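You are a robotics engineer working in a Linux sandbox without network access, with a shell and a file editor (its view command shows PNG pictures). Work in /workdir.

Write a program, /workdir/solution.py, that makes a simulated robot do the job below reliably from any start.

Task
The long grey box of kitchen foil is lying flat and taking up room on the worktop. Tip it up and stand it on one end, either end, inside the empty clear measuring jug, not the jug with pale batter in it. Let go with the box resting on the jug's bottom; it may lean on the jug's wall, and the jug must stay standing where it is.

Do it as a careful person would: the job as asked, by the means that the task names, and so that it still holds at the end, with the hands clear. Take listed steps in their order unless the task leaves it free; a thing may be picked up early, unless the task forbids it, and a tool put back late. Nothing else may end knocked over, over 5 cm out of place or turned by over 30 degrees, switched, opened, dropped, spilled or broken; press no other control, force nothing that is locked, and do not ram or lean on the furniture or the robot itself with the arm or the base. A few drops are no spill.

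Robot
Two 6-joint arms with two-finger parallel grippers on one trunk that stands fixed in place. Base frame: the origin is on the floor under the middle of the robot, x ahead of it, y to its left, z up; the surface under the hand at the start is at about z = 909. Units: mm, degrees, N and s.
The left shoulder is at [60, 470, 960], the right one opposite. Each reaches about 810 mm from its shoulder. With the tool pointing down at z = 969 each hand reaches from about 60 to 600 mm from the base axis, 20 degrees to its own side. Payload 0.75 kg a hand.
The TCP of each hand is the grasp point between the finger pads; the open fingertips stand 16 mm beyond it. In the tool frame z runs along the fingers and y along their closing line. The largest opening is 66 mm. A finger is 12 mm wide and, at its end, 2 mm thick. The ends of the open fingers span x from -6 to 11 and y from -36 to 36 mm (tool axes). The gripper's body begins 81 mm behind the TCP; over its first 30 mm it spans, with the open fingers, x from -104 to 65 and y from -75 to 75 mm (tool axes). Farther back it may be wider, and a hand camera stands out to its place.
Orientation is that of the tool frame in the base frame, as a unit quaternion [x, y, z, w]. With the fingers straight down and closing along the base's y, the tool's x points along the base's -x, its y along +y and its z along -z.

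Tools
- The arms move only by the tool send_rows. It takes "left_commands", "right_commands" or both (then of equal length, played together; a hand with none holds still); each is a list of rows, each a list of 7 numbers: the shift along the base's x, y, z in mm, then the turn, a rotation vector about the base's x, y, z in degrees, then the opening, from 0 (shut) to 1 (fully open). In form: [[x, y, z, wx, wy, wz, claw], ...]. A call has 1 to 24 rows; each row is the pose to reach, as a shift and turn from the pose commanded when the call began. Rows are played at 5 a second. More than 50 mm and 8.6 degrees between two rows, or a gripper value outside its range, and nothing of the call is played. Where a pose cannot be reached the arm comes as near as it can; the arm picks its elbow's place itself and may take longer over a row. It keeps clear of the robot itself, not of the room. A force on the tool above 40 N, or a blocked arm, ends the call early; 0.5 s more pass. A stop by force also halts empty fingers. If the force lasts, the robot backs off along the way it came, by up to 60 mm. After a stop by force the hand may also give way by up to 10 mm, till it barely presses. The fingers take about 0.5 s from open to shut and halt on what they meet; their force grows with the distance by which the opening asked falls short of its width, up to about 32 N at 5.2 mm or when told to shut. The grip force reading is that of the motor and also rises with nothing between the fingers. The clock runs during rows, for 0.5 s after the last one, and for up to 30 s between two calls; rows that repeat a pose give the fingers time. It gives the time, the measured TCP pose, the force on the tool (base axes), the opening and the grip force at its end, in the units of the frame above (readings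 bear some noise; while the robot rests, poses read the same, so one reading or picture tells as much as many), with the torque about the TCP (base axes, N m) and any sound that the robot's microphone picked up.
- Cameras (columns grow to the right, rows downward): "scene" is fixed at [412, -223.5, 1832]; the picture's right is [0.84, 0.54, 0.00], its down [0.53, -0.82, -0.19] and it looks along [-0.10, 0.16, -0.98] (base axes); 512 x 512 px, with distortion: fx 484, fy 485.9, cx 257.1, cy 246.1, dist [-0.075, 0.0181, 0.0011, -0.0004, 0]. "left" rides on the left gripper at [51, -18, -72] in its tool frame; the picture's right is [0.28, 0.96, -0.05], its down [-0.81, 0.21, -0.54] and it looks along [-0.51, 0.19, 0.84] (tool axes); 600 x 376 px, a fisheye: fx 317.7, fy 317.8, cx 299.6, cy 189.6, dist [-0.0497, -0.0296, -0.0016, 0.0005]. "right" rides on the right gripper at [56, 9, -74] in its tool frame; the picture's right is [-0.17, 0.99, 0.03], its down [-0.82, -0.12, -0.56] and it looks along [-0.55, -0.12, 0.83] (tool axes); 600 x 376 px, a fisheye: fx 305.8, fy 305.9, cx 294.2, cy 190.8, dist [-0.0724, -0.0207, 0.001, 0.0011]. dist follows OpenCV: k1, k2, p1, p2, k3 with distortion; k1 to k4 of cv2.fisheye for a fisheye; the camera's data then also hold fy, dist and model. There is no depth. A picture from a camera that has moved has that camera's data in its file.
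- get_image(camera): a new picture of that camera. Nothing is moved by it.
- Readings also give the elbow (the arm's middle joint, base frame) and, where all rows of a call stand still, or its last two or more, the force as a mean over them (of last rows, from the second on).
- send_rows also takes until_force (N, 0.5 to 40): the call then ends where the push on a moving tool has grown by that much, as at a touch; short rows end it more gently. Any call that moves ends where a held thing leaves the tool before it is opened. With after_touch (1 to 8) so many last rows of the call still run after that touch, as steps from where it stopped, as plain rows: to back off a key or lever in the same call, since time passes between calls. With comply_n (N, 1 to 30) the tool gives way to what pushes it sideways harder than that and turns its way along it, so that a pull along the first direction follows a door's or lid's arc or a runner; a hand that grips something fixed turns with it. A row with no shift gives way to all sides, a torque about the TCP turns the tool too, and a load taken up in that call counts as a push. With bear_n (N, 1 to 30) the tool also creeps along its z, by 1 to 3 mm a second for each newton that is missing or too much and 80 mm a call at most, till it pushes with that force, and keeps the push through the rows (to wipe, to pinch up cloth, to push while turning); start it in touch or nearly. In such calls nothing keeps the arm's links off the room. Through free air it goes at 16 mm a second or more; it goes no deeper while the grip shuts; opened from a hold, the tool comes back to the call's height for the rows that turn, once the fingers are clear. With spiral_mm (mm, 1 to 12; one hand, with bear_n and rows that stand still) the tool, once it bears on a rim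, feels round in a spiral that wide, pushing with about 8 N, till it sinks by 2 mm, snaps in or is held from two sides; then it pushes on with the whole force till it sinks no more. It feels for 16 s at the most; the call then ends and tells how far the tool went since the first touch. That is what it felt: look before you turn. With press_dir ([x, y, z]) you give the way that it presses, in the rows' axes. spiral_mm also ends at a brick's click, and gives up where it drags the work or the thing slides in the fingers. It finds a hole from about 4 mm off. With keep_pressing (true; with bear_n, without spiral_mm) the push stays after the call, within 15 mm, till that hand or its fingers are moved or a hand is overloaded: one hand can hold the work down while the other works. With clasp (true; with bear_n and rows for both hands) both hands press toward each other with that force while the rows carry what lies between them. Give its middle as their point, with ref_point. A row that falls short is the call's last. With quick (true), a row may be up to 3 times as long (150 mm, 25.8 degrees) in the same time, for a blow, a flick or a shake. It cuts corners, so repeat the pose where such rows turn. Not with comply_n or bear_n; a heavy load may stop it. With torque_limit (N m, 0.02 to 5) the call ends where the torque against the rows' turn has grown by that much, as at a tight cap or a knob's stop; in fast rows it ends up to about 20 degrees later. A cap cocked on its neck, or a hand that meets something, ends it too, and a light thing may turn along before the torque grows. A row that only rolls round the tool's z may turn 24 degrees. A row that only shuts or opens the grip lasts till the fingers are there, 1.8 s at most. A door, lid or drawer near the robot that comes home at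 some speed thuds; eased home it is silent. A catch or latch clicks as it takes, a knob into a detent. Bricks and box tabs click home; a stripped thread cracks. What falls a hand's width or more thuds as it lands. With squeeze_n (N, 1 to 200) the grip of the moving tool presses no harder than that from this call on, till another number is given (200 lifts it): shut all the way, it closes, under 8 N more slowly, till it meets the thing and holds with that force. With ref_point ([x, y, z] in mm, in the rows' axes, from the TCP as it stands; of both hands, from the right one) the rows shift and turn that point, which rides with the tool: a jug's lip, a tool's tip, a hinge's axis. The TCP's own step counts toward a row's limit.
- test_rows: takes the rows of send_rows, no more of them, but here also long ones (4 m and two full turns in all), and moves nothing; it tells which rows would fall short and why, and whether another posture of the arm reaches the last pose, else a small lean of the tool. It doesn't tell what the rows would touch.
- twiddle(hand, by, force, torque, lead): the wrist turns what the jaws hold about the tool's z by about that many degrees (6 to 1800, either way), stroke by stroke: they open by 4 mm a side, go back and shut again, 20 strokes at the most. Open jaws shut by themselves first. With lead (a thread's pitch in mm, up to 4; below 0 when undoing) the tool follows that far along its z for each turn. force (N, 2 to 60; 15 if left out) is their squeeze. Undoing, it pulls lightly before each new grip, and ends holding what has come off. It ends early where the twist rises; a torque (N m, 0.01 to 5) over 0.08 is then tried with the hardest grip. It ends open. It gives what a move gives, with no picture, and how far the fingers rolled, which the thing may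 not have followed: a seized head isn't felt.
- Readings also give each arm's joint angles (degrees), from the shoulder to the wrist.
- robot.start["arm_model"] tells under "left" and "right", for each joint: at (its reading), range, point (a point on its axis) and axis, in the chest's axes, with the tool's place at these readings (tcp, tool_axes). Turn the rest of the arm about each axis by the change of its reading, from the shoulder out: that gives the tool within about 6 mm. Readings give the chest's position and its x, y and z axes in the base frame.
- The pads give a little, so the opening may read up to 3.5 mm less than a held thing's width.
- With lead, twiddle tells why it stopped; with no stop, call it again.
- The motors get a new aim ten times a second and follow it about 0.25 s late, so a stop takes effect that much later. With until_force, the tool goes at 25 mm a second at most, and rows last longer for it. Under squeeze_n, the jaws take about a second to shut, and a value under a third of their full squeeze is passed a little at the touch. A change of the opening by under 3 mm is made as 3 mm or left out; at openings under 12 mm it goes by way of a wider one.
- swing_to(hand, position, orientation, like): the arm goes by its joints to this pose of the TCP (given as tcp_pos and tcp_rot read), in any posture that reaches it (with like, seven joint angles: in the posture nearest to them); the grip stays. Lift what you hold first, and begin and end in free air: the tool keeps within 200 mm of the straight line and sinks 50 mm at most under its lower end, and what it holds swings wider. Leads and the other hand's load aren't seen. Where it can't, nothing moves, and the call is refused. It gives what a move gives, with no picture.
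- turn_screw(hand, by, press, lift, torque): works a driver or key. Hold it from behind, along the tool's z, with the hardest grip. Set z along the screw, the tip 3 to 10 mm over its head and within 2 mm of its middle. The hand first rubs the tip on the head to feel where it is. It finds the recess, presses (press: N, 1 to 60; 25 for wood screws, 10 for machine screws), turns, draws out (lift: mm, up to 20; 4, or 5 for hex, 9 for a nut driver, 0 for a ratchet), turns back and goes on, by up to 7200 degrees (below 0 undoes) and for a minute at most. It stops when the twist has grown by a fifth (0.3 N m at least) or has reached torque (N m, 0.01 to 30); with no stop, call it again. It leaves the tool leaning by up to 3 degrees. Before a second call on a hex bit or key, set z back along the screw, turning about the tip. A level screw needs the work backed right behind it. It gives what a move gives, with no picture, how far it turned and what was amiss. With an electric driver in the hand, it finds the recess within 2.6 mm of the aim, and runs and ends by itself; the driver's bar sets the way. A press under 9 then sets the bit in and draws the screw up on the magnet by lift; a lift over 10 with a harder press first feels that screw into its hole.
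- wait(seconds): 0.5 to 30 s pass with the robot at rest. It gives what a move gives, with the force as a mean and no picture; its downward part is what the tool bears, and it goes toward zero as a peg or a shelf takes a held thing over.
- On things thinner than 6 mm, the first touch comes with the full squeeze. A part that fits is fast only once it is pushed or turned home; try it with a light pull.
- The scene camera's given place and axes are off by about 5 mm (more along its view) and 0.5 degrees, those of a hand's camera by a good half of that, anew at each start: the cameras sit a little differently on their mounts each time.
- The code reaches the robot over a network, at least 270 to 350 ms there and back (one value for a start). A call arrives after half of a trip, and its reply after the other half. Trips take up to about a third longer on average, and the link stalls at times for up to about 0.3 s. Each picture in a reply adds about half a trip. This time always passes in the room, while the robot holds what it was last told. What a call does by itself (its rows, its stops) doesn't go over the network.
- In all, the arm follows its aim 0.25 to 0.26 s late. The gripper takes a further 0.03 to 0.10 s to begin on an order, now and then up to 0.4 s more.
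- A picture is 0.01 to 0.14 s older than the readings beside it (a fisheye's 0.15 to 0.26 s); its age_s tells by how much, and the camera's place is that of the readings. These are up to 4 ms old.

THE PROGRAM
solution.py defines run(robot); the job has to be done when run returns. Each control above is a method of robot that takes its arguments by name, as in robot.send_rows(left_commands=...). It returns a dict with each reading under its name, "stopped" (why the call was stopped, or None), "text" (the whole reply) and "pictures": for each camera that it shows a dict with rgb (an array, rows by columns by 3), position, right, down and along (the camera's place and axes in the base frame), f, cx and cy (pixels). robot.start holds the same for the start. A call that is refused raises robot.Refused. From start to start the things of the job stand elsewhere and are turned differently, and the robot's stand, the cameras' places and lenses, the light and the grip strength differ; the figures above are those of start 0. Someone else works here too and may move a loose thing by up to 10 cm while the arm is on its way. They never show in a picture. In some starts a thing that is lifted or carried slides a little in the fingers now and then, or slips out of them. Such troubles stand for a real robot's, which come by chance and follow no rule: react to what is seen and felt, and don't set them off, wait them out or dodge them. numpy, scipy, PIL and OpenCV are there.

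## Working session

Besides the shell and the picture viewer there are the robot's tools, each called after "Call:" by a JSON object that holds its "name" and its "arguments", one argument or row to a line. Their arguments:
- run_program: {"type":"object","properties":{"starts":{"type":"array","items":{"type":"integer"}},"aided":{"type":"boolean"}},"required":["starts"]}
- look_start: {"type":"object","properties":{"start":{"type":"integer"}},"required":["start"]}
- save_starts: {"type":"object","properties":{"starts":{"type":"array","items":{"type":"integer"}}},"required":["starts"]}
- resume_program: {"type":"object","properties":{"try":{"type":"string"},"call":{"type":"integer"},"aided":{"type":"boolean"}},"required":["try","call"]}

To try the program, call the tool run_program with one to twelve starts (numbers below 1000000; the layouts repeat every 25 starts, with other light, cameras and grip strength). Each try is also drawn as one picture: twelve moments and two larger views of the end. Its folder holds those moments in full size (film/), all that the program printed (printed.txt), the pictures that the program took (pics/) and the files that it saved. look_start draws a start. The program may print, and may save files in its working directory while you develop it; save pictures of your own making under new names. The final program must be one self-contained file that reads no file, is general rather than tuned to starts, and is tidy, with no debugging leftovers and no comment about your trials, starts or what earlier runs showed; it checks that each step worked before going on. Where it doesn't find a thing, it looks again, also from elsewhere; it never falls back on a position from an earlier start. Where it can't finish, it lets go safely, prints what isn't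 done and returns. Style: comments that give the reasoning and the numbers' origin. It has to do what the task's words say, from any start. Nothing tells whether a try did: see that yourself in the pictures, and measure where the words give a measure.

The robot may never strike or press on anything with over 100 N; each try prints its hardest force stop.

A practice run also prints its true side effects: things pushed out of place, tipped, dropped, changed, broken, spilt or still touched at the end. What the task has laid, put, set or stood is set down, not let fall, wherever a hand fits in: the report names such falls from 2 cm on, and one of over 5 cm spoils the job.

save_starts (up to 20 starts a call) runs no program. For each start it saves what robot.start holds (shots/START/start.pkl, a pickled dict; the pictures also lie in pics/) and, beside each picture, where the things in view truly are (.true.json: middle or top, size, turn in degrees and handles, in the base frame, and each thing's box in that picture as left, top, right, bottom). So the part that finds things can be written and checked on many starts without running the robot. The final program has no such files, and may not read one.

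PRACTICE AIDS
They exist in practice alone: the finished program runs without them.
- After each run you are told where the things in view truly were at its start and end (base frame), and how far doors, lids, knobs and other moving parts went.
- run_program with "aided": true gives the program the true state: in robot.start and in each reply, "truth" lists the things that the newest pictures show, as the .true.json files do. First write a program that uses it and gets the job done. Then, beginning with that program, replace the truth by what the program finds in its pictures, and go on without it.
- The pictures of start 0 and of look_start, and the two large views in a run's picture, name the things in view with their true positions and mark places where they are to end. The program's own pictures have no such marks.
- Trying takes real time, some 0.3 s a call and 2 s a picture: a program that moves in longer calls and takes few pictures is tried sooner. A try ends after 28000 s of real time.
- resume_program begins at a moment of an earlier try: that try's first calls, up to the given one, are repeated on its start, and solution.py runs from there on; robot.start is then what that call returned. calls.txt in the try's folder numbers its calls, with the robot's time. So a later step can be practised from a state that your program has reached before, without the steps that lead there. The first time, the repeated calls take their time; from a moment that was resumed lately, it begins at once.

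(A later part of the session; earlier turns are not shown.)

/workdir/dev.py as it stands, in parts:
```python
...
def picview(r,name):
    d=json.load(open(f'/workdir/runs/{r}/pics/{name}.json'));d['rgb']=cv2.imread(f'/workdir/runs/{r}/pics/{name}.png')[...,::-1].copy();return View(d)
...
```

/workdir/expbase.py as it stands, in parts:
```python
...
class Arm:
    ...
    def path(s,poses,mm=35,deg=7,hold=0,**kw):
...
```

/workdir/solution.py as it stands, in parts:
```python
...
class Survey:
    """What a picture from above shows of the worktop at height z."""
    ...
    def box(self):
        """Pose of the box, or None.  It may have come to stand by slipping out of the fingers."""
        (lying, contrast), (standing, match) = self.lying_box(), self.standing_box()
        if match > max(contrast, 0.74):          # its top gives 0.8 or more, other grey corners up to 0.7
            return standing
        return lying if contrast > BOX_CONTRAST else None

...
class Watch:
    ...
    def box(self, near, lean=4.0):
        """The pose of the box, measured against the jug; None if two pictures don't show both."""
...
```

Call:
{"name": "run_program", "arguments": {
  "starts": [852,879,907,935,962,990,1017,1044,1065,1084,1105,1143]
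}}

```text
start 852: the program ran to its end; ended at 102 s after 62 calls; force stops 0; side effects: none; picture: runs/030_start852/film.png
truly, at the start (base frame, mm): kitchen foil box middle [426.0, -270.0, 936.0], turned 71.0 degrees; measuring jug top [474.0, 26.0, 918.0], turned 84.0 degrees; measuring jug middle [475.0, 41.0, 986.0], turned 84.0 degrees; orange half middle [586.0, -108.0, 931.0], turned 47.0 degrees; tumbler middle [608.0, -274.0, 962.0], turned 35.0 degrees; stock cubes box middle [406.0, -511.0, 939.0], turned 108.0 degrees; batter jug middle [594.0, -420.0, 986.0], turned -96.0 degrees; dessert spoon middle [650.0, 127.0, 920.0], turned 72.0 degrees; orange half middle [670.0, -23.0, 931.0], turned 114.0 degrees
truly, at the end (base frame, mm): kitchen foil box middle [469.0, 28.0, 1038.0], turned -68.0 degrees; measuring jug top [474.0, 26.0, 918.0], turned 84.0 degrees; stock cubes box middle [406.0, -511.0, 939.0], turned 108.0 degrees; batter jug middle [594.0, -420.0, 986.0], turned -96.0 degrees; empty drink can middle [131.0, -871.0, 969.0], turned 124.0 degrees; side plate middle [594.0, -692.0, 925.0], turned 84.0 degrees; empty drink can middle [41.0, -861.0, 969.0], turned 84.0 degrees; strawberry middle [528.0, -885.0, 935.0], turned 55.0 degrees; rice bowl middle [646.0, 252.0, 939.0], turned 100.0 degrees
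truly, parts that move: waffle iron switch slides from 0 (shut) to 2 (open) mm: -0 at the start, -0 to -0 on the way, -0 at the end; preparation unit top drawer slides from 0 (shut) to 420 (open) mm: 0 at the start, 0 to 0 on the way, 0 at the end
Setback: the box is no longer where it was
Done: the foil box stands in the empty jug.

start 879: the program ran to its end; ended at 82 s after 48 calls; force stops 0; side effects: none; picture: runs/030_start879/film.png
truly, at the start (base frame, mm): kitchen foil box middle [460.0, -142.0, 936.0], turned 95.0 degrees; measuring jug top [444.0, 149.0, 918.0], turned 95.0 degrees; measuring jug middle [443.0, 164.0, 986.0], turned 95.0 degrees; stock cubes box middle [489.0, -393.0, 939.0], turned 99.0 degrees; orange half middle [563.0, 120.0, 931.0], turned 89.0 degrees; dessert spoon middle [603.0, 229.0, 920.0], turned 81.0 degrees; batter jug middle [654.0, -263.0, 986.0], turned -85.0 degrees; tumbler middle [651.0, -57.0, 967.0], turned 50.0 degrees; orange half middle [643.0, 61.0, 931.0], turned 97.0 degrees; rice bowl middle [549.0, 378.0, 939.0], turned 50.0 degrees
truly, at the end (base frame, mm): kitchen foil box middle [442.0, 148.0, 1038.0], turned 128.0 degrees; measuring jug top [444.0, 149.0, 918.0], turned 95.0 degrees; empty drink can middle [293.0, -799.0, 975.0], turned 135.0 degrees; empty drink can middle [203.0, -808.0, 975.0], turned 95.0 degrees; rice bowl middle [549.0, 378.0, 939.0], turned 50.0 degrees; stock cubes box middle [489.0, -393.0, 939.0], turned 99.0 degrees; cereal bowl middle [617.0, 557.0, 946.0], turned 95.0 degrees; measuring jug middle [443.0, 164.0, 986.0], turned 95.0 degrees; dessert spoon middle [603.0, 229.0, 920.0], turned 81.0 degrees; preparation unit top drawer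 middle [472.0, 382.0, 766.0], slid to 0.0 (shut 0.0, open 420.0)
truly, parts that move: preparation unit top drawer slides from 0 (shut) to 420 (open) mm: 0 at the start, 0 to 0 on the way, 0 at the end; waffle iron switch slides from 0 (shut) to 2 (open) mm: -0 at the start, -0 to -0 on the way, -0 at the end; waffle iron lid turns from 0 (shut) to 102 (open) degrees: -0 at the start, -0 to -0 on the way, -0 at the end
Done: the foil box stands in the empty jug.

start 907: the program ran to its end; ended at 79 s after 47 calls; force stops 0; side effects: none; picture: runs/030_start907/film.png
truly, at the start (base frame, mm): kitchen foil box middle [498.0, -228.0, 939.0], turned 79.0 degrees; measuring jug top [467.0, 69.0, 921.0], turned 97.0 degrees; measuring jug middle [466.0, 84.0, 989.0], turned 97.0 degrees; orange half middle [581.0, -39.0, 934.0], turned 150.0 degrees; tumbler middle [633.0, -121.0, 963.0], turned 78.0 degrees; dessert spoon middle [645.0, 214.0, 923.0], turned 122.0 degrees; rice bowl middle [546.0, 319.0, 942.0], turned 61.0 degrees; orange half middle [654.0, 73.0, 934.0], turned 136.0 degrees; stock cubes box middle [541.0, -467.0, 942.0], turned 64.0 degrees; batter jug middle [688.0, -337.0, 989.0], turned -83.0 degrees
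truly, at the end (base frame, mm): kitchen foil box middle [472.0, 73.0, 1041.0], turned -69.0 degrees; measuring jug top [467.0, 69.0, 921.0], turned 97.0 degrees; stock cubes box middle [541.0, -467.0, 942.0], turned 64.0 degrees; rice bowl middle [546.0, 319.0, 942.0], turned 61.0 degrees; empty drink can middle [341.0, -883.0, 972.0], turned 137.0 degrees; empty drink can middle [252.0, -894.0, 972.0], turned 97.0 degrees; cereal bowl middle [629.0, 482.0, 948.0], turned 97.0 degrees
truly, parts that move: waffle iron switch slides from 0 (shut) to 2 (open) mm: -0 at the start, -0 to -0 on the way, -0 at the end; preparation unit top drawer slides from 0 (shut) to 420 (open) mm: 0 at the start, 0 to 0 on the way, 0 at the end
Done: the foil box stands in the empty jug.

start 935: the program ran to its end; ended at 83 s after 50 calls; force stops 0; side effects: none; picture: runs/030_start935/film.png
truly, at the start (base frame, mm): kitchen foil box middle [471.0, -214.0, 937.0], turned 80.0 degrees; measuring jug top [471.0, 89.0, 918.0], turned 88.0 degrees; measuring jug middle [471.0, 103.0, 987.0], turned 88.0 degrees; orange half middle [573.0, -21.0, 932.0], turned 120.0 degrees; stock cubes box middle [452.0, -458.0, 939.0], turned 83.0 degrees; orange half middle [601.0, 97.0, 932.0], turned 49.0 degrees; batter jug middle [629.0, -346.0, 987.0], turned -92.0 degrees; rice bowl middle [574.0, 316.0, 940.0], turned 122.0 degrees; tumbler middle [672.0, -170.0, 962.0], turned 104.0 degrees; dessert spoon middle [685.0, 212.0, 920.0], turned 100.0 degrees
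truly, at the end (base frame, mm): kitchen foil box middle [471.0, 91.0, 1038.0], turned 117.0 degrees; measuring jug top [471.0, 89.0, 918.0], turned 88.0 degrees; stock cubes box middle [452.0, -458.0, 939.0], turned 83.0 degrees; empty drink can middle [206.0, -834.0, 969.0], turned 128.0 degrees; empty drink can middle [116.0, -832.0, 969.0], turned 88.0 degrees; rice bowl middle [574.0, 316.0, 940.0], turned 122.0 degrees; side plate middle [652.0, -616.0, 926.0], turned 88.0 degrees; cereal bowl middle [692.0, 473.0, 946.0], turned 88.0 degrees; measuring jug middle [471.0, 103.0, 987.0], turned 88.0 degrees; strawberry middle [603.0, -815.0, 935.0], turned 60.0 degrees
truly, parts that move: waffle iron switch slides from 0 (shut) to 2 (open) mm: -0 at the start, -0 to -0 on the way, -0 at the end; waffle iron lid turns from 0 (shut) to 102 (open) degrees: -0 at the start, -0 to -0 on the way, -0 at the end; preparation unit top drawer slides from 0 (shut) to 420 (open) mm: 0 at the start, 0 to 0 on the way, 0 at the end
Done: the foil box stands in the empty jug.

start 962: the program ran to its end; ended at 81 s after 47 calls; force stops 0; side effects: none; picture: runs/030_start962/film.png
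truly, at the start (base frame, mm): kitchen foil box middle [467.0, -183.0, 937.0], turned 73.0 degrees; measuring jug top [476.0, 125.0, 918.0], turned 90.0 degrees; measuring jug middle [476.0, 139.0, 987.0], turned 90.0 degrees; stock cubes box middle [480.0, -414.0, 939.0], turned 137.0 degrees; dessert spoon middle [602.0, 242.0, 920.0], turned 97.0 degrees; orange half middle [593.0, -5.0, 932.0], turned 92.0 degrees; batter jug middle [649.0, -304.0, 987.0], turned -90.0 degrees; tumbler middle [675.0, -129.0, 964.0], turned 82.0 degrees; orange half middle [664.0, 126.0, 932.0], turned 42.0 degrees
truly, at the end (base frame, mm): kitchen foil box middle [478.0, 125.0, 1038.0], turned 122.0 degrees; measuring jug top [476.0, 125.0, 918.0], turned 90.0 degrees; empty drink can middle [242.0, -807.0, 970.0], turned 130.0 degrees; stock cubes box middle [480.0, -414.0, 939.0], turned 137.0 degrees; empty drink can middle [152.0, -807.0, 970.0], turned 90.0 degrees; rice bowl middle [605.0, 378.0, 939.0], turned 116.0 degrees; measuring jug middle [476.0, 139.0, 987.0], turned 90.0 degrees; dessert spoon middle [602.0, 242.0, 920.0], turned 97.0 degrees; cereal bowl middle [683.0, 516.0, 946.0], turned 90.0 degrees; strawberry middle [638.0, -774.0, 935.0], turned 62.0 degrees; side plate middle [680.0, -574.0, 926.0], turned 90.0 degrees
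truly, parts that move: waffle iron switch slides from 0 (shut) to 2 (open) mm: -0 at the start, -0 to -0 on the way, -0 at the end; preparation unit top drawer slides from 0 (shut) to 420 (open) mm: 0 at the start, 0 to 0 on the way, 0 at the end
Done: the foil box stands in the empty jug.

start 990: the program ran to its end; ended at 76 s after 47 calls; force stops 0; side effects: none; picture: runs/030_start990/film.png
truly, at the start (base frame, mm): kitchen foil box middle [509.0, -239.0, 933.0], turned 91.0 degrees; measuring jug top [488.0, 68.0, 914.0], turned 96.0 degrees; empty drink can middle [261.0, -892.0, 969.0], turned 96.0 degrees; empty drink can middle [351.0, -883.0, 969.0], turned 136.0 degrees; measuring jug middle [486.0, 83.0, 983.0], turned 96.0 degrees; bread bin lid middle [394.0, -1092.0, 1029.0], turned to -0.0 degrees (shut 0.0, open 78.0); dessert spoon middle [658.0, 147.0, 916.0], turned 97.0 degrees; orange half middle [669.0, 70.0, 928.0], turned 101.0 degrees; stock cubes box middle [560.0, -483.0, 935.0], turned 96.0 degrees; rice bowl middle [615.0, 283.0, 936.0], turned 127.0 degrees; ground coffee pot middle [-98.0, -922.0, 933.0], turned 96.0 degrees
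truly, at the end (base frame, mm): kitchen foil box middle [482.0, 75.0, 1034.0], turned 122.0 degrees; measuring jug top [488.0, 68.0, 914.0], turned 96.0 degrees; stock cubes box middle [560.0, -483.0, 935.0], turned 96.0 degrees; empty drink can middle [351.0, -883.0, 969.0], turned 136.0 degrees; empty drink can middle [261.0, -892.0, 969.0], turned 96.0 degrees; cereal bowl middle [654.0, 479.0, 942.0], turned 96.0 degrees; rice bowl middle [615.0, 283.0, 936.0], turned 127.0 degrees
truly, parts that move: bread bin lid turns from 0 (shut) to 78 (open) degrees: -0 at the start, -0 to -0 on the way, -0 at the end; waffle iron switch slides from 0 (shut) to 2 (open) mm: -0 at the start, -0 to -0 on the way, -0 at the end; waffle iron lid turns from 0 (shut) to 102 (open) degrees: -0 at the start, -0 to -0 on the way, -0 at the end; preparation unit top drawer slides from 0 (shut) to 420 (open) mm: 0 at the start, 0 to 0 on the way, 0 at the end
Done: the foil box stands in the empty jug.

start 1017: the program ran to its end; ended at 77 s after 48 calls; force stops 0; side effects: none; picture: runs/030_start1017/film.png
truly, at the start (base frame, mm): kitchen foil box middle [459.0, -311.0, 935.0], turned 73.0 degrees; measuring jug top [504.0, -8.0, 916.0], turned 83.0 degrees; stock cubes box middle [427.0, -551.0, 937.0], turned 92.0 degrees; batter jug middle [623.0, -455.0, 985.0], turned -97.0 degrees; orange half middle [618.0, -181.0, 930.0], turned 126.0 degrees; measuring jug middle [506.0, 7.0, 985.0], turned 83.0 degrees; tumbler middle [684.0, -303.0, 959.0], turned 93.0 degrees; cereal bowl middle [759.0, 355.0, 944.0], turned 83.0 degrees; orange half middle [637.0, -36.0, 930.0], turned 84.0 degrees
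truly, at the end (base frame, mm): kitchen foil box middle [504.0, -6.0, 1036.0], turned 98.0 degrees; measuring jug top [504.0, -8.0, 916.0], turned 83.0 degrees; stock cubes box middle [427.0, -551.0, 937.0], turned 92.0 degrees; batter jug middle [623.0, -455.0, 985.0], turned -97.0 degrees; empty drink can middle [157.0, -903.0, 969.0], turned 123.0 degrees; side plate middle [621.0, -726.0, 924.0], turned 83.0 degrees; empty drink can middle [68.0, -893.0, 969.0], turned 83.0 degrees
truly, parts that move: waffle iron switch slides from 0 (shut) to 2 (open) mm: -0 at the start, -0 to -0 on the way, -0 at the end; waffle iron lid turns from 0 (shut) to 102 (open) degrees: -0 at the start, -0 to -0 on the way, -0 at the end; preparation unit top drawer slides from 0 (shut) to 420 (open) mm: 0 at the start, 0 to 0 on the way, 0 at the end
Done: the foil box stands in the empty jug.

start 1044: the program ran to its end; ended at 85 s after 48 calls; force stops 0; side effects: none; picture: runs/030_start1044/film.png
truly, at the start (base frame, mm): kitchen foil box middle [524.0, -296.0, 926.0], turned 87.0 degrees; measuring jug top [535.0, 14.0, 907.0], turned 87.0 degrees; measuring jug middle [536.0, 28.0, 976.0], turned 87.0 degrees; stock cubes box middle [507.0, -549.0, 928.0], turned 57.0 degrees; orange half middle [658.0, -141.0, 921.0], turned 51.0 degrees; batter jug middle [680.0, -426.0, 976.0], turned -93.0 degrees; tumbler middle [710.0, -262.0, 953.0], turned 36.0 degrees; rice bowl middle [669.0, 213.0, 929.0], turned 115.0 degrees; cereal bowl middle [768.0, 390.0, 935.0], turned 87.0 degrees
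truly, at the end (base frame, mm): kitchen foil box middle [534.0, 16.0, 1027.0], turned 155.0 degrees; measuring jug top [535.0, 14.0, 907.0], turned 87.0 degrees; stock cubes box middle [507.0, -549.0, 928.0], turned 57.0 degrees; empty drink can middle [241.0, -901.0, 964.0], turned 127.0 degrees; empty drink can middle [151.0, -895.0, 964.0], turned 87.0 degrees
truly, parts that move: waffle iron switch slides from 0 (shut) to 2 (open) mm: -0 at the start, -0 to -0 on the way, -0 at the end; bowl cupboard left door turns from 0 (shut) to 100 (open) degrees: 0 at the start, 0 to 0 on the way, 0 at the end; preparation unit top drawer slides from 0 (shut) to 420 (open) mm: 0 at the start, 0 to 0 on the way, 0 at the end
Done: the foil box stands in the empty jug.

start 1065: the program ran to its end; ended at 77 s after 46 calls; force stops 0; side effects: none; picture: runs/030_start1065/film.png
truly, at the start (base frame, mm): kitchen foil box middle [509.0, -239.0, 933.0], turned 91.0 degrees; measuring jug top [488.0, 68.0, 914.0], turned 96.0 degrees; measuring jug middle [486.0, 83.0, 983.0], turned 96.0 degrees; dessert spoon middle [658.0, 147.0, 916.0], turned 97.0 degrees; tumbler middle [689.0, -184.0, 960.0], turned 84.0 degrees; orange half middle [669.0, 70.0, 928.0], turned 101.0 degrees; rice bowl middle [615.0, 283.0, 936.0], turned 127.0 degrees; stock cubes box middle [560.0, -483.0, 935.0], turned 96.0 degrees; batter jug middle [704.0, -341.0, 983.0], turned -84.0 degrees
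truly, at the end (base frame, mm): kitchen foil box middle [482.0, 76.0, 1034.0], turned 113.0 degrees; measuring jug top [488.0, 68.0, 914.0], turned 96.0 degrees; empty drink can middle [351.0, -883.0, 969.0], turned 136.0 degrees; stock cubes box middle [560.0, -483.0, 935.0], turned 96.0 degrees; empty drink can middle [261.0, -892.0, 969.0], turned 96.0 degrees; cereal bowl middle [654.0, 479.0, 942.0], turned 96.0 degrees; rice bowl middle [615.0, 283.0, 936.0], turned 127.0 degrees
truly, parts that move: waffle iron switch slides from 0 (shut) to 2 (open) mm: -0 at the start, -0 to -0 on the way, -0 at the end; waffle iron lid turns from 0 (shut) to 102 (open) degrees: -0 at the start, -0 to -0 on the way, -0 at the end; preparation unit top drawer slides from 0 (shut) to 420 (open) mm: 0 at the start, 0 to 0 on the way, 0 at the end
Done: the foil box stands in the empty jug.

start 1084: the program ran to its end; ended at 84 s after 49 calls; force stops 0; side effects: none; picture: runs/030_start1084/film.png
truly, at the start (base frame, mm): kitchen foil box middle [493.0, -155.0, 931.0], turned 74.0 degrees; measuring jug top [481.0, 133.0, 912.0], turned 92.0 degrees; empty drink can middle [275.0, -805.0, 962.0], turned 132.0 degrees; empty drink can middle [185.0, -809.0, 962.0], turned 92.0 degrees; measuring jug middle [480.0, 148.0, 981.0], turned 92.0 degrees; bread bin lid middle [303.0, -1022.0, 1017.0], turned to -0.0 degrees (shut 0.0, open 78.0); strawberry middle [670.0, -760.0, 929.0], turned 63.0 degrees; stock cubes box middle [491.0, -407.0, 933.0], turned 103.0 degrees; strawberry middle [698.0, -792.0, 929.0], turned -179.0 degrees; bread bin middle [306.0, -1084.0, 995.0], turned -178.0 degrees; saucer middle [694.0, -770.0, 920.0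], turned 92.0 degrees; strawberry middle [711.0, -756.0, 929.0], turned -59.0 degrees; dessert spoon middle [649.0, 259.0, 914.0], turned 69.0 degrees; slice of bread middle [593.0, -1024.0, 915.0]
truly, at the end (base frame, mm): kitchen foil box middle [479.0, 136.0, 1032.0], turned 125.0 degrees; measuring jug top [481.0, 133.0, 912.0], turned 92.0 degrees; empty drink can middle [275.0, -805.0, 962.0], turned 132.0 degrees; empty drink can middle [185.0, -809.0, 962.0], turned 92.0 degrees; stock cubes box middle [491.0, -407.0, 933.0], turned 103.0 degrees; measuring jug middle [480.0, 148.0, 981.0], turned 92.0 degrees; cereal bowl middle [676.0, 530.0, 940.0], turned 92.0 degrees; rice bowl middle [672.0, 370.0, 933.0], turned 127.0 degrees; dessert spoon middle [649.0, 259.0, 914.0], turned 69.0 degrees
truly, parts that move: bread bin lid turns from 0 (shut) to 78 (open) degrees: -0 at the start, -0 to -0 on the way, -0 at the end; waffle iron switch slides from 0 (shut) to 2 (open) mm: -0 at the start, -0 to -0 on the way, -0 at the end; preparation unit top drawer slides from 0 (shut) to 420 (open) mm: 0 at the start, 0 to 0 on the way, 0 at the end
Done: the foil box stands in the empty jug.

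start 1105: the program ran to its end; ended at 81 s after 47 calls; force stops 0; side effects: none; picture: runs/030_start1105/film.png
truly, at the start (base frame, mm): kitchen foil box middle [501.0, -170.0, 933.0], turned 69.0 degrees; measuring jug top [512.0, 115.0, 915.0], turned 89.0 degrees; measuring jug middle [512.0, 130.0, 983.0], turned 89.0 degrees; tumbler middle [637.0, -139.0, 959.0], turned 141.0 degrees; stock cubes box middle [508.0, -436.0, 936.0], turned 116.0 degrees; orange half middle [636.0, 106.0, 928.0], turned 124.0 degrees; dessert spoon middle [680.0, 182.0, 917.0], turned 72.0 degrees; batter jug middle [670.0, -319.0, 983.0], turned -91.0 degrees
truly, at the end (base frame, mm): kitchen foil box middle [511.0, 116.0, 1035.0], turned -150.0 degrees; empty drink can middle [248.0, -809.0, 968.0], turned 129.0 degrees; empty drink can middle [158.0, -806.0, 968.0], turned 89.0 degrees; stock cubes box middle [508.0, -436.0, 936.0], turned 116.0 degrees; rice bowl middle [632.0, 367.0, 936.0], turned 102.0 degrees; measuring jug middle [512.0, 130.0, 983.0], turned 89.0 degrees
truly, parts that move: waffle iron switch slides from 0 (shut) to 2 (open) mm: -0 at the start, -0 to -0 on the way, -0 at the end; preparation unit top drawer slides from 0 (shut) to 420 (open) mm: 0 at the start, 0 to 0 on the way, 0 at the end
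Done: the foil box stands in the empty jug.

start 1143: the program ran to its end; ended at 83 s after 48 calls; force stops 0; side effects: none; picture: runs/030_start1143/film.png
truly, at the start (base frame, mm): kitchen foil box middle [518.0, -224.0, 934.0], turned 85.0 degrees; measuring jug top [542.0, 87.0, 915.0], turned 86.0 degrees; measuring jug middle [543.0, 102.0, 984.0], turned 86.0 degrees; stock cubes box middle [501.0, -452.0, 936.0], turned 122.0 degrees; tumbler middle [648.0, -164.0, 960.0], turned 34.0 degrees; orange half middle [622.0, -36.0, 929.0], turned 119.0 degrees; orange half middle [666.0, 61.0, 929.0], turned 63.0 degrees; batter jug middle [679.0, -354.0, 984.0], turned -94.0 degrees
truly, at the end (base frame, mm): kitchen foil box middle [544.0, 88.0, 1035.0], turned 118.0 degrees; measuring jug top [542.0, 87.0, 915.0], turned 86.0 degrees; empty drink can middle [232.0, -822.0, 968.0], turned 126.0 degrees; stock cubes box middle [501.0, -452.0, 936.0], turned 122.0 degrees; empty drink can middle [143.0, -815.0, 968.0], turned 86.0 degrees
truly, parts that move: waffle iron switch slides from 0 (shut) to 2 (open) mm: -0 at the start, -0 to -0 on the way, -0 at the end; waffle iron lid turns from 0 (shut) to 102 (open) degrees: -0 at the start, -0 to -0 on the way, -0 at the end; preparation unit top drawer slides from 0 (shut) to 420 (open) mm: 0 at the start, 0 to 0 on the way, 0 at the end
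Done: the foil box stands in the empty jug.
```

```bash
cd /workdir; md5sum solution.py
```

```text
61cd560d3d24ce8967a672adf0f39946  solution.py
```

Call:
{"name": "run_program", "arguments": {
  "starts": [20,21,22,23,24,1170,1196,1222,1248,1274]
}}

```text
start 20: the program ran to its end; ended at 81 s after 47 calls; force stops 0; side effects: none; picture: runs/031_start20/film.png
truly, at the start (base frame, mm): kitchen foil box middle [489.0, -187.0, 932.0], turned 92.0 degrees; measuring jug top [476.0, 115.0, 914.0], turned 91.0 degrees; measuring jug middle [475.0, 130.0, 982.0], turned 91.0 degrees; tumbler middle [619.0, -93.0, 963.0], turned 44.0 degrees; orange half middle [596.0, 100.0, 927.0], turned 58.0 degrees; stock cubes box middle [477.0, -447.0, 935.0], turned 77.0 degrees; dessert spoon middle [627.0, 205.0, 916.0], turned 80.0 degrees; batter jug middle [652.0, -312.0, 982.0], turned -89.0 degrees; orange half middle [679.0, 17.0, 927.0], turned 140.0 degrees
truly, at the end (base frame, mm): kitchen foil box middle [473.0, 117.0, 1034.0], turned 35.0 degrees; measuring jug top [476.0, 115.0, 914.0], turned 91.0 degrees; empty drink can middle [249.0, -818.0, 964.0], turned 131.0 degrees; stock cubes box middle [477.0, -447.0, 935.0], turned 77.0 degrees; empty drink can middle [159.0, -819.0, 964.0], turned 91.0 degrees; rice bowl middle [600.0, 360.0, 935.0], turned 79.0 degrees; cereal bowl middle [680.0, 508.0, 941.0], turned 91.0 degrees; measuring jug middle [475.0, 130.0, 982.0], turned 91.0 degrees; dessert spoon middle [627.0, 205.0, 916.0], turned 80.0 degrees
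truly, parts that move: waffle iron switch slides from 0 (shut) to 2 (open) mm: -0 at the start, -0 to -0 on the way, -0 at the end; waffle iron lid turns from 0 (shut) to 102 (open) degrees: -0 at the start, -0 to -0 on the way, -0 at the end; preparation unit top drawer slides from 0 (shut) to 420 (open) mm: 0 at the start, 0 to 0 on the way, 0 at the end
Done: the foil box stands in the empty jug.

start 21: the program ran to its end; ended at 81 s after 51 calls; force stops 0; side effects: none; picture: runs/031_start21/film.png
truly, at the start (base frame, mm): kitchen foil box middle [448.0, -142.0, 936.0], turned 94.0 degrees; measuring jug top [420.0, 170.0, 917.0], turned 94.0 degrees; measuring jug middle [419.0, 184.0, 986.0], turned 94.0 degrees; tumbler middle [543.0, -54.0, 967.0], turned 133.0 degrees; orange half middle [603.0, 152.0, 931.0], turned 91.0 degrees; rice bowl middle [508.0, 378.0, 939.0], turned 120.0 degrees; dessert spoon middle [612.0, 275.0, 919.0], turned 121.0 degrees; stock cubes box middle [452.0, -374.0, 938.0], turned 121.0 degrees; orange half middle [601.0, 45.0, 931.0], turned 118.0 degrees; batter jug middle [620.0, -247.0, 986.0], turned -86.0 degrees; mug middle [700.0, 249.0, 959.0], turned 90.0 degrees; preparation unit top drawer middle [453.0, 402.0, 765.0], slid to 0.0 (shut 0.0, open 420.0)
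truly, at the end (base frame, mm): kitchen foil box middle [419.0, 172.0, 1037.0], turned 131.0 degrees; measuring jug top [420.0, 170.0, 917.0], turned 94.0 degrees; empty drink can middle [246.0, -775.0, 970.0], turned 134.0 degrees; empty drink can middle [156.0, -781.0, 970.0], turned 94.0 degrees; rice bowl middle [508.0, 378.0, 939.0], turned 120.0 degrees; stock cubes box middle [452.0, -374.0, 938.0], turned 121.0 degrees; measuring jug middle [419.0, 184.0, 986.0], turned 94.0 degrees; cereal bowl middle [602.0, 574.0, 945.0], turned 94.0 degrees; dessert spoon middle [612.0, 275.0, 919.0], turned 121.0 degrees; bread bin lid middle [281.0, -989.0, 1025.0], turned to -0.0 degrees (shut 0.0, open 78.0); strawberry middle [639.0, -717.0, 934.0], turned 65.0 degrees; preparation unit top drawer middle [453.0, 402.0, 765.0], slid to 0.0 (shut 0.0, open 420.0); side plate middle [669.0, -514.0, 925.0], turned 94.0 degrees
truly, parts that move: preparation unit top drawer slides from 0 (shut) to 420 (open) mm: 0 at the start, 0 to 0 on the way, 0 at the end; bread bin lid turns from 0 (shut) to 78 (open) degrees: -0 at the start, -0 to -0 on the way, -0 at the end; waffle iron switch slides from 0 (shut) to 2 (open) mm: -0 at the start, -0 to -0 on the way, -0 at the end; waffle iron lid turns from 0 (shut) to 102 (open) degrees: -0 at the start, -0 to -0 on the way, -0 at the end
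Done: the foil box stands in the empty jug.

start 22: the program ran to its end; ended at 82 s after 47 calls; force stops 0; side effects: none; picture: runs/031_start22/film.png
truly, at the start (base frame, mm): kitchen foil box middle [488.0, -155.0, 934.0], turned 82.0 degrees; measuring jug top [464.0, 138.0, 915.0], turned 94.0 degrees; empty drink can middle [284.0, -805.0, 972.0], turned 134.0 degrees; empty drink can middle [194.0, -811.0, 972.0], turned 94.0 degrees; measuring jug middle [463.0, 153.0, 984.0], turned 94.0 degrees; bread bin lid middle [318.0, -1017.0, 1029.0], turned to -0.0 degrees (shut 0.0, open 78.0); orange half middle [553.0, 22.0, 929.0], turned 71.0 degrees; dessert spoon middle [606.0, 227.0, 917.0], turned 94.0 degrees; orange half middle [607.0, 141.0, 929.0], turned 127.0 degrees; strawberry middle [677.0, -750.0, 932.0], turned 65.0 degrees; stock cubes box middle [499.0, -405.0, 936.0], turned 128.0 degrees; tumbler middle [600.0, -75.0, 966.0], turned 39.0 degrees; bread bin middle [322.0, -1085.0, 1006.0], turned -176.0 degrees; strawberry middle [706.0, -780.0, 932.0], turned -178.0 degrees; rice bowl middle [555.0, 364.0, 937.0], turned 59.0 degrees; saucer middle [702.0, -758.0, 923.0], turned 94.0 degrees
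truly, at the end (base frame, mm): kitchen foil box middle [459.0, 143.0, 1035.0], turned -143.0 degrees; measuring jug top [464.0, 138.0, 915.0], turned 94.0 degrees; empty drink can middle [284.0, -805.0, 972.0], turned 134.0 degrees; empty drink can middle [194.0, -811.0, 972.0], turned 94.0 degrees; rice bowl middle [555.0, 364.0, 937.0], turned 59.0 degrees; stock cubes box middle [499.0, -405.0, 936.0], turned 128.0 degrees; measuring jug middle [463.0, 153.0, 984.0], turned 94.0 degrees; cereal bowl middle [648.0, 541.0, 943.0], turned 94.0 degrees; dessert spoon middle [606.0, 227.0, 917.0], turned 94.0 degrees
truly, parts that move: bread bin lid turns from 0 (shut) to 78 (open) degrees: -0 at the start, -0 to -0 on the way, -0 at the end; preparation unit top drawer slides from 0 (shut) to 420 (open) mm: 0 at the start, 0 to 0 on the way, 0 at the end; waffle iron switch slides from 0 (shut) to 2 (open) mm: -0 at the start, -0 to -0 on the way, -0 at the end; waffle iron lid turns from 0 (shut) to 102 (open) degrees: -0 at the start, -0 to -0 on the way, -0 at the end
Done: the foil box stands in the empty jug.

start 23: the program ran to its end; ended at 93 s after 56 calls; force stops 0; side effects: none; picture: runs/031_start23/film.png
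truly, at the start (base frame, mm): kitchen foil box middle [417.0, -275.0, 931.0], turned 100.0 degrees; measuring jug top [434.0, 37.0, 912.0], turned 88.0 degrees; measuring jug middle [435.0, 51.0, 981.0], turned 88.0 degrees; stock cubes box middle [407.0, -505.0, 933.0], turned 32.0 degrees; batter jug middle [589.0, -399.0, 981.0], turned -92.0 degrees; dessert spoon middle [585.0, 161.0, 914.0], turned 95.0 degrees; tumbler middle [619.0, -246.0, 956.0], turned 89.0 degrees; orange half middle [549.0, -89.0, 926.0], turned 68.0 degrees; orange half middle [616.0, 39.0, 926.0], turned 99.0 degrees; rice bowl middle [573.0, 273.0, 934.0], turned 60.0 degrees
truly, at the end (base frame, mm): kitchen foil box middle [433.0, 35.0, 1032.0], turned 74.0 degrees; measuring jug top [434.0, 37.0, 912.0], turned 88.0 degrees; stock cubes box middle [407.0, -505.0, 933.0], turned 32.0 degrees; empty drink can middle [162.0, -884.0, 968.0], turned 128.0 degrees; rice bowl middle [573.0, 273.0, 934.0], turned 60.0 degrees; batter jug middle [589.0, -399.0, 981.0], turned -92.0 degrees; cereal bowl middle [658.0, 419.0, 940.0], turned 88.0 degrees; side plate middle [610.0, -670.0, 920.0], turned 88.0 degrees; empty drink can middle [72.0, -881.0, 968.0], turned 88.0 degrees; strawberry middle [559.0, -868.0, 929.0], turned 59.0 degrees
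truly, parts that move: waffle iron switch slides from 0 (shut) to 2 (open) mm: -0 at the start, -0 to -0 on the way, -0 at the end; bowl cupboard left door turns from 0 (shut) to 100 (open) degrees: 0 at the start, 0 to 0 on the way, 0 at the end; preparation unit top drawer slides from 0 (shut) to 420 (open) mm: 0 at the start, 0 to 0 on the way, 0 at the end
Setback: the box is no longer where it was
Done: the foil box stands in the empty jug.

start 24: the program ran to its end; ended at 80 s after 47 calls; force stops 0; side effects: none; picture: runs/031_start24/film.png
truly, at the start (base frame, mm): kitchen foil box middle [435.0, -211.0, 929.0], turned 95.0 degrees; measuring jug top [453.0, 103.0, 910.0], turned 86.0 degrees; measuring jug middle [454.0, 117.0, 979.0], turned 86.0 degrees; stock cubes box middle [417.0, -458.0, 931.0], turned 119.0 degrees; batter jug middle [595.0, -338.0, 979.0], turned -94.0 degrees; orange half middle [589.0, -44.0, 924.0], turned 30.0 degrees; tumbler middle [651.0, -158.0, 955.0], turned 122.0 degrees; orange half middle [652.0, 57.0, 924.0], turned 135.0 degrees; rice bowl middle [619.0, 296.0, 932.0], turned 140.0 degrees
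truly, at the end (base frame, mm): kitchen foil box middle [453.0, 105.0, 1030.0], turned -104.0 degrees; measuring jug top [453.0, 103.0, 910.0], turned 86.0 degrees; stock cubes box middle [417.0, -458.0, 931.0], turned 119.0 degrees; empty drink can middle [153.0, -810.0, 963.0], turned 126.0 degrees; empty drink can middle [64.0, -804.0, 963.0], turned 86.0 degrees; side plate middle [607.0, -609.0, 918.0], turned 86.0 degrees; strawberry middle [551.0, -805.0, 927.0], turned 58.0 degrees; rice bowl middle [619.0, 296.0, 932.0], turned 140.0 degrees; batter jug middle [595.0, -338.0, 979.0], turned -94.0 degrees; measuring jug middle [454.0, 117.0, 979.0], turned 86.0 degrees; cereal bowl middle [688.0, 478.0, 938.0], turned 86.0 degrees; saucer middle [574.0, -817.0, 918.0], turned 86.0 degrees; strawberry middle [592.0, -805.0, 927.0], turned -65.0 degrees; strawberry middle [575.0, -839.0, 927.0], turned 175.0 degrees
truly, parts that move: waffle iron switch slides from 0 (shut) to 2 (open) mm: -0 at the start, -0 to -0 on the way, -0 at the end; bowl cupboard left door turns from 0 (shut) to 100 (open) degrees: 0 at the start, 0 to 0 on the way, 0 at the end; preparation unit top drawer slides from 0 (shut) to 420 (open) mm: 0 at the start, 0 to 0 on the way, 0 at the end
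Done: the foil box stands in the empty jug.

start 1170: the program ran to its end; ended at 81 s after 46 calls; force stops 0; side effects: none; picture: runs/031_start1170/film.png
truly, at the start (base frame, mm): kitchen foil box middle [489.0, -187.0, 932.0], turned 92.0 degrees; measuring jug top [476.0, 115.0, 914.0], turned 91.0 degrees; empty drink can middle [249.0, -818.0, 964.0], turned 131.0 degrees; empty drink can middle [159.0, -819.0, 964.0], turned 91.0 degrees; measuring jug middle [475.0, 130.0, 982.0], turned 91.0 degrees; bread bin lid middle [272.0, -1035.0, 1020.0], turned to -0.0 degrees (shut 0.0, open 78.0); orange half middle [597.0, 100.0, 927.0], turned 58.0 degrees; stock cubes box middle [477.0, -447.0, 935.0], turned 77.0 degrees; strawberry middle [645.0, -782.0, 931.0], turned 62.0 degrees; dessert spoon middle [627.0, 205.0, 916.0], turned 80.0 degrees; strawberry middle [672.0, -814.0, 931.0], turned 180.0 degrees; saucer middle [669.0, -792.0, 921.0], turned 91.0 degrees; bread bin middle [273.0, -1098.0, 998.0], turned -179.0 degrees; strawberry middle [686.0, -778.0, 931.0], turned -60.0 degrees; tumbler middle [619.0, -93.0, 963.0], turned 44.0 degrees; slice of bread middle [561.0, -1044.0, 916.0]
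truly, at the end (base frame, mm): kitchen foil box middle [472.0, 118.0, 1034.0], turned -71.0 degrees; empty drink can middle [249.0, -818.0, 964.0], turned 131.0 degrees; stock cubes box middle [477.0, -447.0, 935.0], turned 77.0 degrees; empty drink can middle [159.0, -819.0, 964.0], turned 91.0 degrees; rice bowl middle [600.0, 360.0, 935.0], turned 79.0 degrees; cereal bowl middle [680.0, 508.0, 941.0], turned 91.0 degrees; measuring jug middle [475.0, 130.0, 982.0], turned 91.0 degrees; dessert spoon middle [627.0, 205.0, 916.0], turned 80.0 degrees
truly, parts that move: bread bin lid turns from 0 (shut) to 78 (open) degrees: -0 at the start, -0 to -0 on the way, -0 at the end; waffle iron switch slides from 0 (shut) to 2 (open) mm: -0 at the start, -0 to -0 on the way, -0 at the end; waffle iron lid turns from 0 (shut) to 102 (open) degrees: -0 at the start, -0 to -0 on the way, -0 at the end; preparation unit top drawer slides from 0 (shut) to 420 (open) mm: 0 at the start, 0 to 0 on the way, 0 at the end
Done: the foil box stands in the empty jug.

start 1196: the program ran to its end; ended at 97 s after 58 calls; force stops 0; side effects: none; picture: runs/031_start1196/film.png
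truly, at the start (base frame, mm): kitchen foil box middle [448.0, -143.0, 936.0], turned 94.0 degrees; measuring jug top [420.0, 170.0, 917.0], turned 94.0 degrees; empty drink can middle [246.0, -775.0, 970.0], turned 134.0 degrees; measuring jug middle [419.0, 184.0, 986.0], turned 94.0 degrees; empty drink can middle [156.0, -781.0, 970.0], turned 94.0 degrees; bread bin lid middle [281.0, -989.0, 1025.0], turned to -0.0 degrees (shut 0.0, open 78.0); strawberry middle [638.0, -717.0, 934.0], turned 65.0 degrees; strawberry middle [667.0, -747.0, 934.0], turned -177.0 degrees; tumbler middle [543.0, -54.0, 967.0], turned 133.0 degrees; saucer middle [663.0, -726.0, 925.0], turned 94.0 degrees; strawberry middle [680.0, -711.0, 934.0], turned -57.0 degrees; stock cubes box middle [452.0, -374.0, 938.0], turned 121.0 degrees; orange half middle [603.0, 152.0, 931.0], turned 91.0 degrees; bread bin middle [285.0, -1053.0, 1003.0], turned -176.0 degrees; rice bowl middle [508.0, 378.0, 939.0], turned 119.0 degrees; orange half middle [601.0, 45.0, 931.0], turned 118.0 degrees
truly, at the end (base frame, mm): kitchen foil box middle [415.0, 161.0, 1037.0], turned -129.0 degrees; measuring jug top [420.0, 170.0, 917.0], turned 94.0 degrees; empty drink can middle [246.0, -775.0, 970.0], turned 134.0 degrees; rice bowl middle [508.0, 378.0, 939.0], turned 119.0 degrees; empty drink can middle [156.0, -781.0, 970.0], turned 94.0 degrees; stock cubes box middle [452.0, -374.0, 938.0], turned 121.0 degrees; measuring jug middle [419.0, 184.0, 986.0], turned 94.0 degrees; cereal bowl middle [602.0, 573.0, 945.0], turned 94.0 degrees; dessert spoon middle [612.0, 274.0, 919.0], turned 121.0 degrees; bread bin lid middle [281.0, -989.0, 1025.0], turned to -0.0 degrees (shut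 0.0, open 78.0); strawberry middle [638.0, -717.0, 934.0], turned 65.0 degrees; preparation unit top drawer middle [453.0, 401.0, 765.0], slid to 0.0 (shut 0.0, open 420.0); side plate middle [668.0, -515.0, 925.0], turned 94.0 degrees
truly, parts that move: bread bin lid turns from 0 (shut) to 78 (open) degrees: -0 at the start, -0 to -0 on the way, -0 at the end; preparation unit top drawer slides from 0 (shut) to 420 (open) mm: 0 at the start, 0 to 0 on the way, 0 at the end; waffle iron switch slides from 0 (shut) to 2 (open) mm: -0 at the start, -0 to -0 on the way, -0 at the end; waffle iron lid turns from 0 (shut) to 102 (open) degrees: -0 at the start, -0 to -0 on the way, -0 at the end
Setback: the box is no longer where it was
Done: the foil box stands in the empty jug.

start 1222: the program ran to its end; ended at 81 s after 46 calls; force stops 0; side effects: none; picture: runs/031_start1222/film.png
truly, at the start (base frame, mm): kitchen foil box middle [488.0, -155.0, 934.0], turned 82.0 degrees; measuring jug top [464.0, 138.0, 915.0], turned 94.0 degrees; measuring jug middle [463.0, 153.0, 984.0], turned 94.0 degrees; orange half middle [553.0, 22.0, 929.0], turned 71.0 degrees; tumbler middle [600.0, -75.0, 966.0], turned 39.0 degrees; stock cubes box middle [499.0, -405.0, 936.0], turned 128.0 degrees; dessert spoon middle [606.0, 227.0, 917.0], turned 94.0 degrees; orange half middle [607.0, 141.0, 929.0], turned 127.0 degrees; batter jug middle [661.0, -280.0, 984.0], turned -86.0 degrees; rice bowl middle [555.0, 364.0, 937.0], turned 59.0 degrees
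truly, at the end (base frame, mm): kitchen foil box middle [465.0, 137.0, 1035.0], turned 126.0 degrees; measuring jug top [464.0, 138.0, 915.0], turned 94.0 degrees; empty drink can middle [284.0, -805.0, 972.0], turned 134.0 degrees; empty drink can middle [194.0, -811.0, 972.0], turned 94.0 degrees; rice bowl middle [555.0, 364.0, 937.0], turned 59.0 degrees; stock cubes box middle [499.0, -405.0, 936.0], turned 128.0 degrees; measuring jug middle [463.0, 153.0, 984.0], turned 94.0 degrees; cereal bowl middle [648.0, 541.0, 943.0], turned 94.0 degrees; dessert spoon middle [606.0, 227.0, 917.0], turned 94.0 degrees; preparation unit top drawer middle [498.0, 370.0, 763.0], slid to 0.0 (shut 0.0, open 420.0)
truly, parts that move: preparation unit top drawer slides from 0 (shut) to 420 (open) mm: 0 at the start, 0 to 0 on the way, 0 at the end; waffle iron switch slides from 0 (shut) to 2 (open) mm: -0 at the start, -0 to -0 on the way, -0 at the end; waffle iron lid turns from 0 (shut) to 102 (open) degrees: -0 at the start, -0 to -0 on the way, -0 at the end
Done: the foil box stands in the empty jug.

start 1248: the program ran to its end; ended at 110 s after 65 calls; force stops 0; side effects: none; picture: runs/031_start1248/film.png
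truly, at the start (base frame, mm): kitchen foil box middle [417.0, -275.0, 931.0], turned 100.0 degrees; measuring jug top [434.0, 37.0, 912.0], turned 88.0 degrees; measuring jug middle [435.0, 51.0, 981.0], turned 88.0 degrees; stock cubes box middle [407.0, -505.0, 933.0], turned 32.0 degrees; batter jug middle [589.0, -399.0, 981.0], turned -92.0 degrees; tumbler middle [619.0, -246.0, 956.0], turned 89.0 degrees; orange half middle [549.0, -89.0, 926.0], turned 68.0 degrees; dessert spoon middle [585.0, 161.0, 914.0], turned 95.0 degrees; orange half middle [616.0, 39.0, 926.0], turned 99.0 degrees; waffle iron switch middle [718.0, -435.0, 928.0], slid to -0.0 (shut 0.0, open 2.0); rice bowl middle [573.0, 273.0, 934.0], turned 60.0 degrees; side plate middle [610.0, -670.0, 920.0], turned 88.0 degrees
truly, at the end (base frame, mm): kitchen foil box middle [428.0, 36.0, 1032.0], turned -66.0 degrees; measuring jug top [434.0, 37.0, 912.0], turned 88.0 degrees; stock cubes box middle [407.0, -505.0, 933.0], turned 32.0 degrees; empty drink can middle [162.0, -884.0, 968.0], turned 128.0 degrees; rice bowl middle [573.0, 273.0, 934.0], turned 60.0 degrees; batter jug middle [589.0, -399.0, 981.0], turned -92.0 degrees; cereal bowl middle [658.0, 419.0, 940.0], turned 88.0 degrees; side plate middle [610.0, -670.0, 920.0], turned 88.0 degrees; empty drink can middle [72.0, -881.0, 968.0], turned 88.0 degrees; strawberry middle [559.0, -868.0, 929.0], turned 59.0 degrees
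truly, parts that move: waffle iron switch slides from 0 (shut) to 2 (open) mm: -0 at the start, -0 to -0 on the way, -0 at the end; bowl cupboard left door turns from 0 (shut) to 100 (open) degrees: 0 at the start, 0 to 0 on the way, 0 at the end; waffle iron lid turns from 0 (shut) to 102 (open) degrees: -0 at the start, -0 to -0 on the way, -0 at the end; preparation unit top drawer slides from 0 (shut) to 420 (open) mm: 0 at the start, 0 to 0 on the way, 0 at the end
Setback: a move of the right arm ended early (stopped in row 6 (right hand): the held thing left the tool; the commanded pose is now the measured one)
Done: the foil box stands in the empty jug.

start 1274: the program ran to its end; ended at 83 s after 47 calls; force stops 0; side effects: none; picture: runs/031_start1274/film.png
truly, at the start (base frame, mm): kitchen foil box middle [435.0, -211.0, 929.0], turned 95.0 degrees; measuring jug top [453.0, 103.0, 910.0], turned 86.0 degrees; measuring jug middle [454.0, 117.0, 979.0], turned 86.0 degrees; orange half middle [589.0, -44.0, 924.0], turned 30.0 degrees; stock cubes box middle [417.0, -458.0, 931.0], turned 119.0 degrees; orange half middle [652.0, 57.0, 924.0], turned 135.0 degrees; batter jug middle [595.0, -338.0, 979.0], turned -94.0 degrees; tumbler middle [651.0, -158.0, 955.0], turned 122.0 degrees; rice bowl middle [619.0, 296.0, 932.0], turned 140.0 degrees
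truly, at the end (base frame, mm): kitchen foil box middle [456.0, 103.0, 1030.0], turned 168.0 degrees; stock cubes box middle [417.0, -458.0, 931.0], turned 119.0 degrees; empty drink can middle [153.0, -810.0, 963.0], turned 126.0 degrees; empty drink can middle [64.0, -804.0, 963.0], turned 86.0 degrees; side plate middle [607.0, -609.0, 918.0], turned 86.0 degrees; strawberry middle [551.0, -805.0, 927.0], turned 58.0 degrees; rice bowl middle [619.0, 296.0, 932.0], turned 140.0 degrees; batter jug middle [595.0, -338.0, 979.0], turned -94.0 degrees; measuring jug middle [454.0, 117.0, 979.0], turned 86.0 degrees; cereal bowl middle [688.0, 478.0, 938.0], turned 86.0 degrees; saucer middle [574.0, -817.0, 918.0], turned 86.0 degrees; strawberry middle [592.0, -805.0, 927.0], turned -65.0 degrees; strawberry middle [575.0, -839.0, 927.0], turned 175.0 degrees
truly, parts that move: waffle iron switch slides from 0 (shut) to 2 (open) mm: -0 at the start, -0 to -0 on the way, -0 at the end; bowl cupboard left door turns from 0 (shut) to 100 (open) degrees: 0 at the start, 0 to 0 on the way, 0 at the end; preparation unit top drawer slides from 0 (shut) to 420 (open) mm: 0 at the start, 0 to 0 on the way, 0 at the end
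Done: the foil box stands in the empty jug.
```

```bash
cd /workdir; md5sum solution.py; python - <<'E'
from dev import *
for r in ('030_start852','031_start23','031_start1196','031_start1248'):
    f=[os.path.basename(x)[:-4] for x in sorted(glob.glob(f'runs/{r}/pics/*_scene.png'))][1:3]
    b=[Survey(picview(r,n),910.).box()[:3,3] for n in f];print(r,f,*b,'moved %.0f mm'%np.linalg.norm(b[0]-b[1]))
E
```

```text
61cd560d3d24ce8967a672adf0f39946  solution.py
030_start852 ['003_scene', '015_scene'] [ 422.  -270.   932.5] [ 454.  -190.   932.5] moved 86 mm
031_start23 ['003_scene', '016_scene'] [ 418.  -274.   932.5] [ 374.  -190.   932.5] moved 95 mm
031_start1196 ['003_scene', '015_scene'] [ 454.  -138.   932.5] [454.  -70.  932.5] moved 68 mm
031_start1248 ['003_scene', '025_scene'] [ 410.  -266.   932.5] [ 410.  -246.   932.5] moved 20 mm
```

View /workdir/runs/031_start1248/film.png

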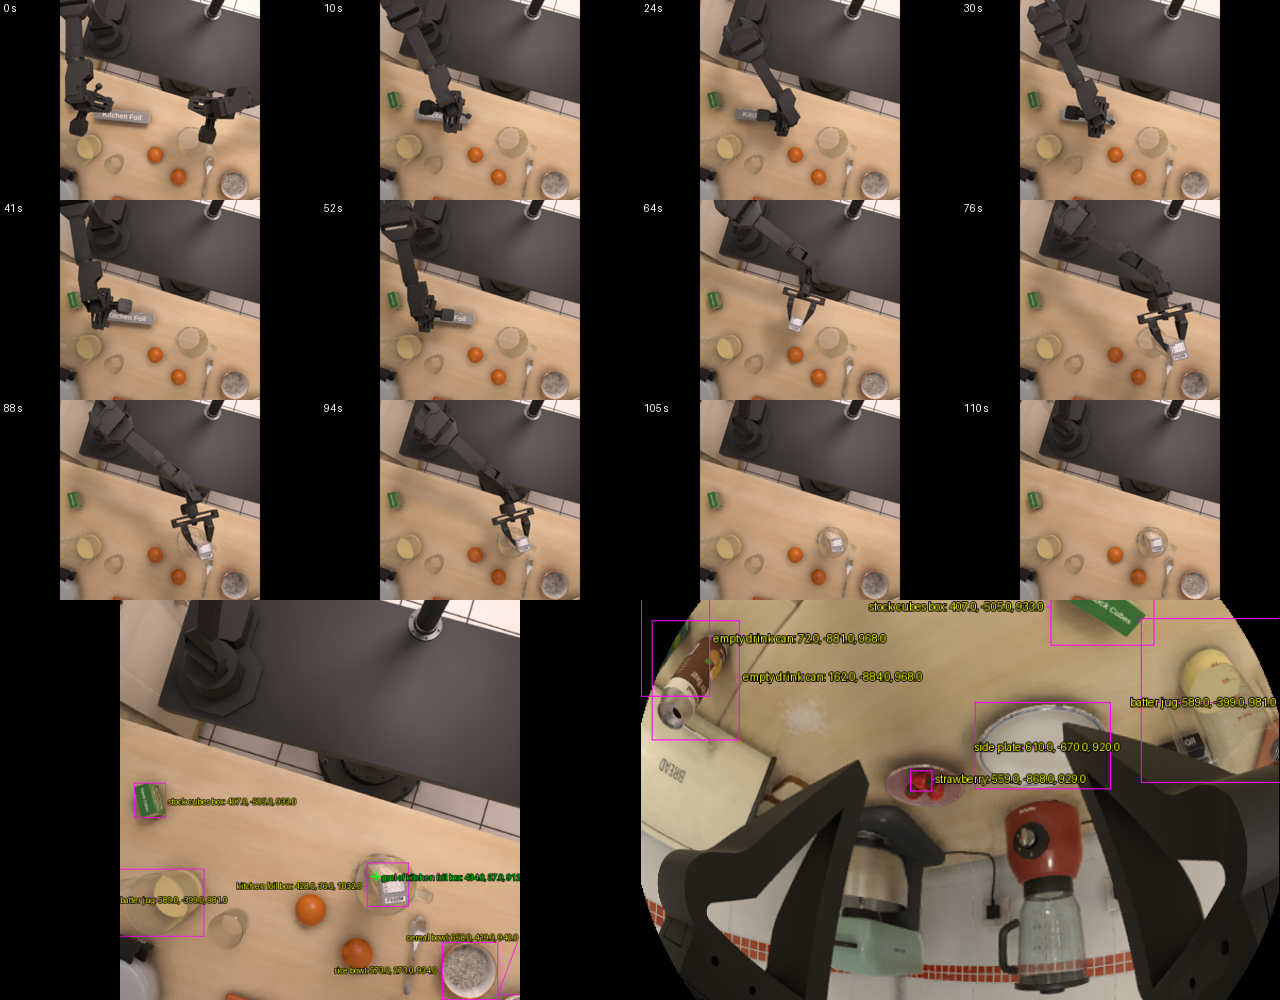

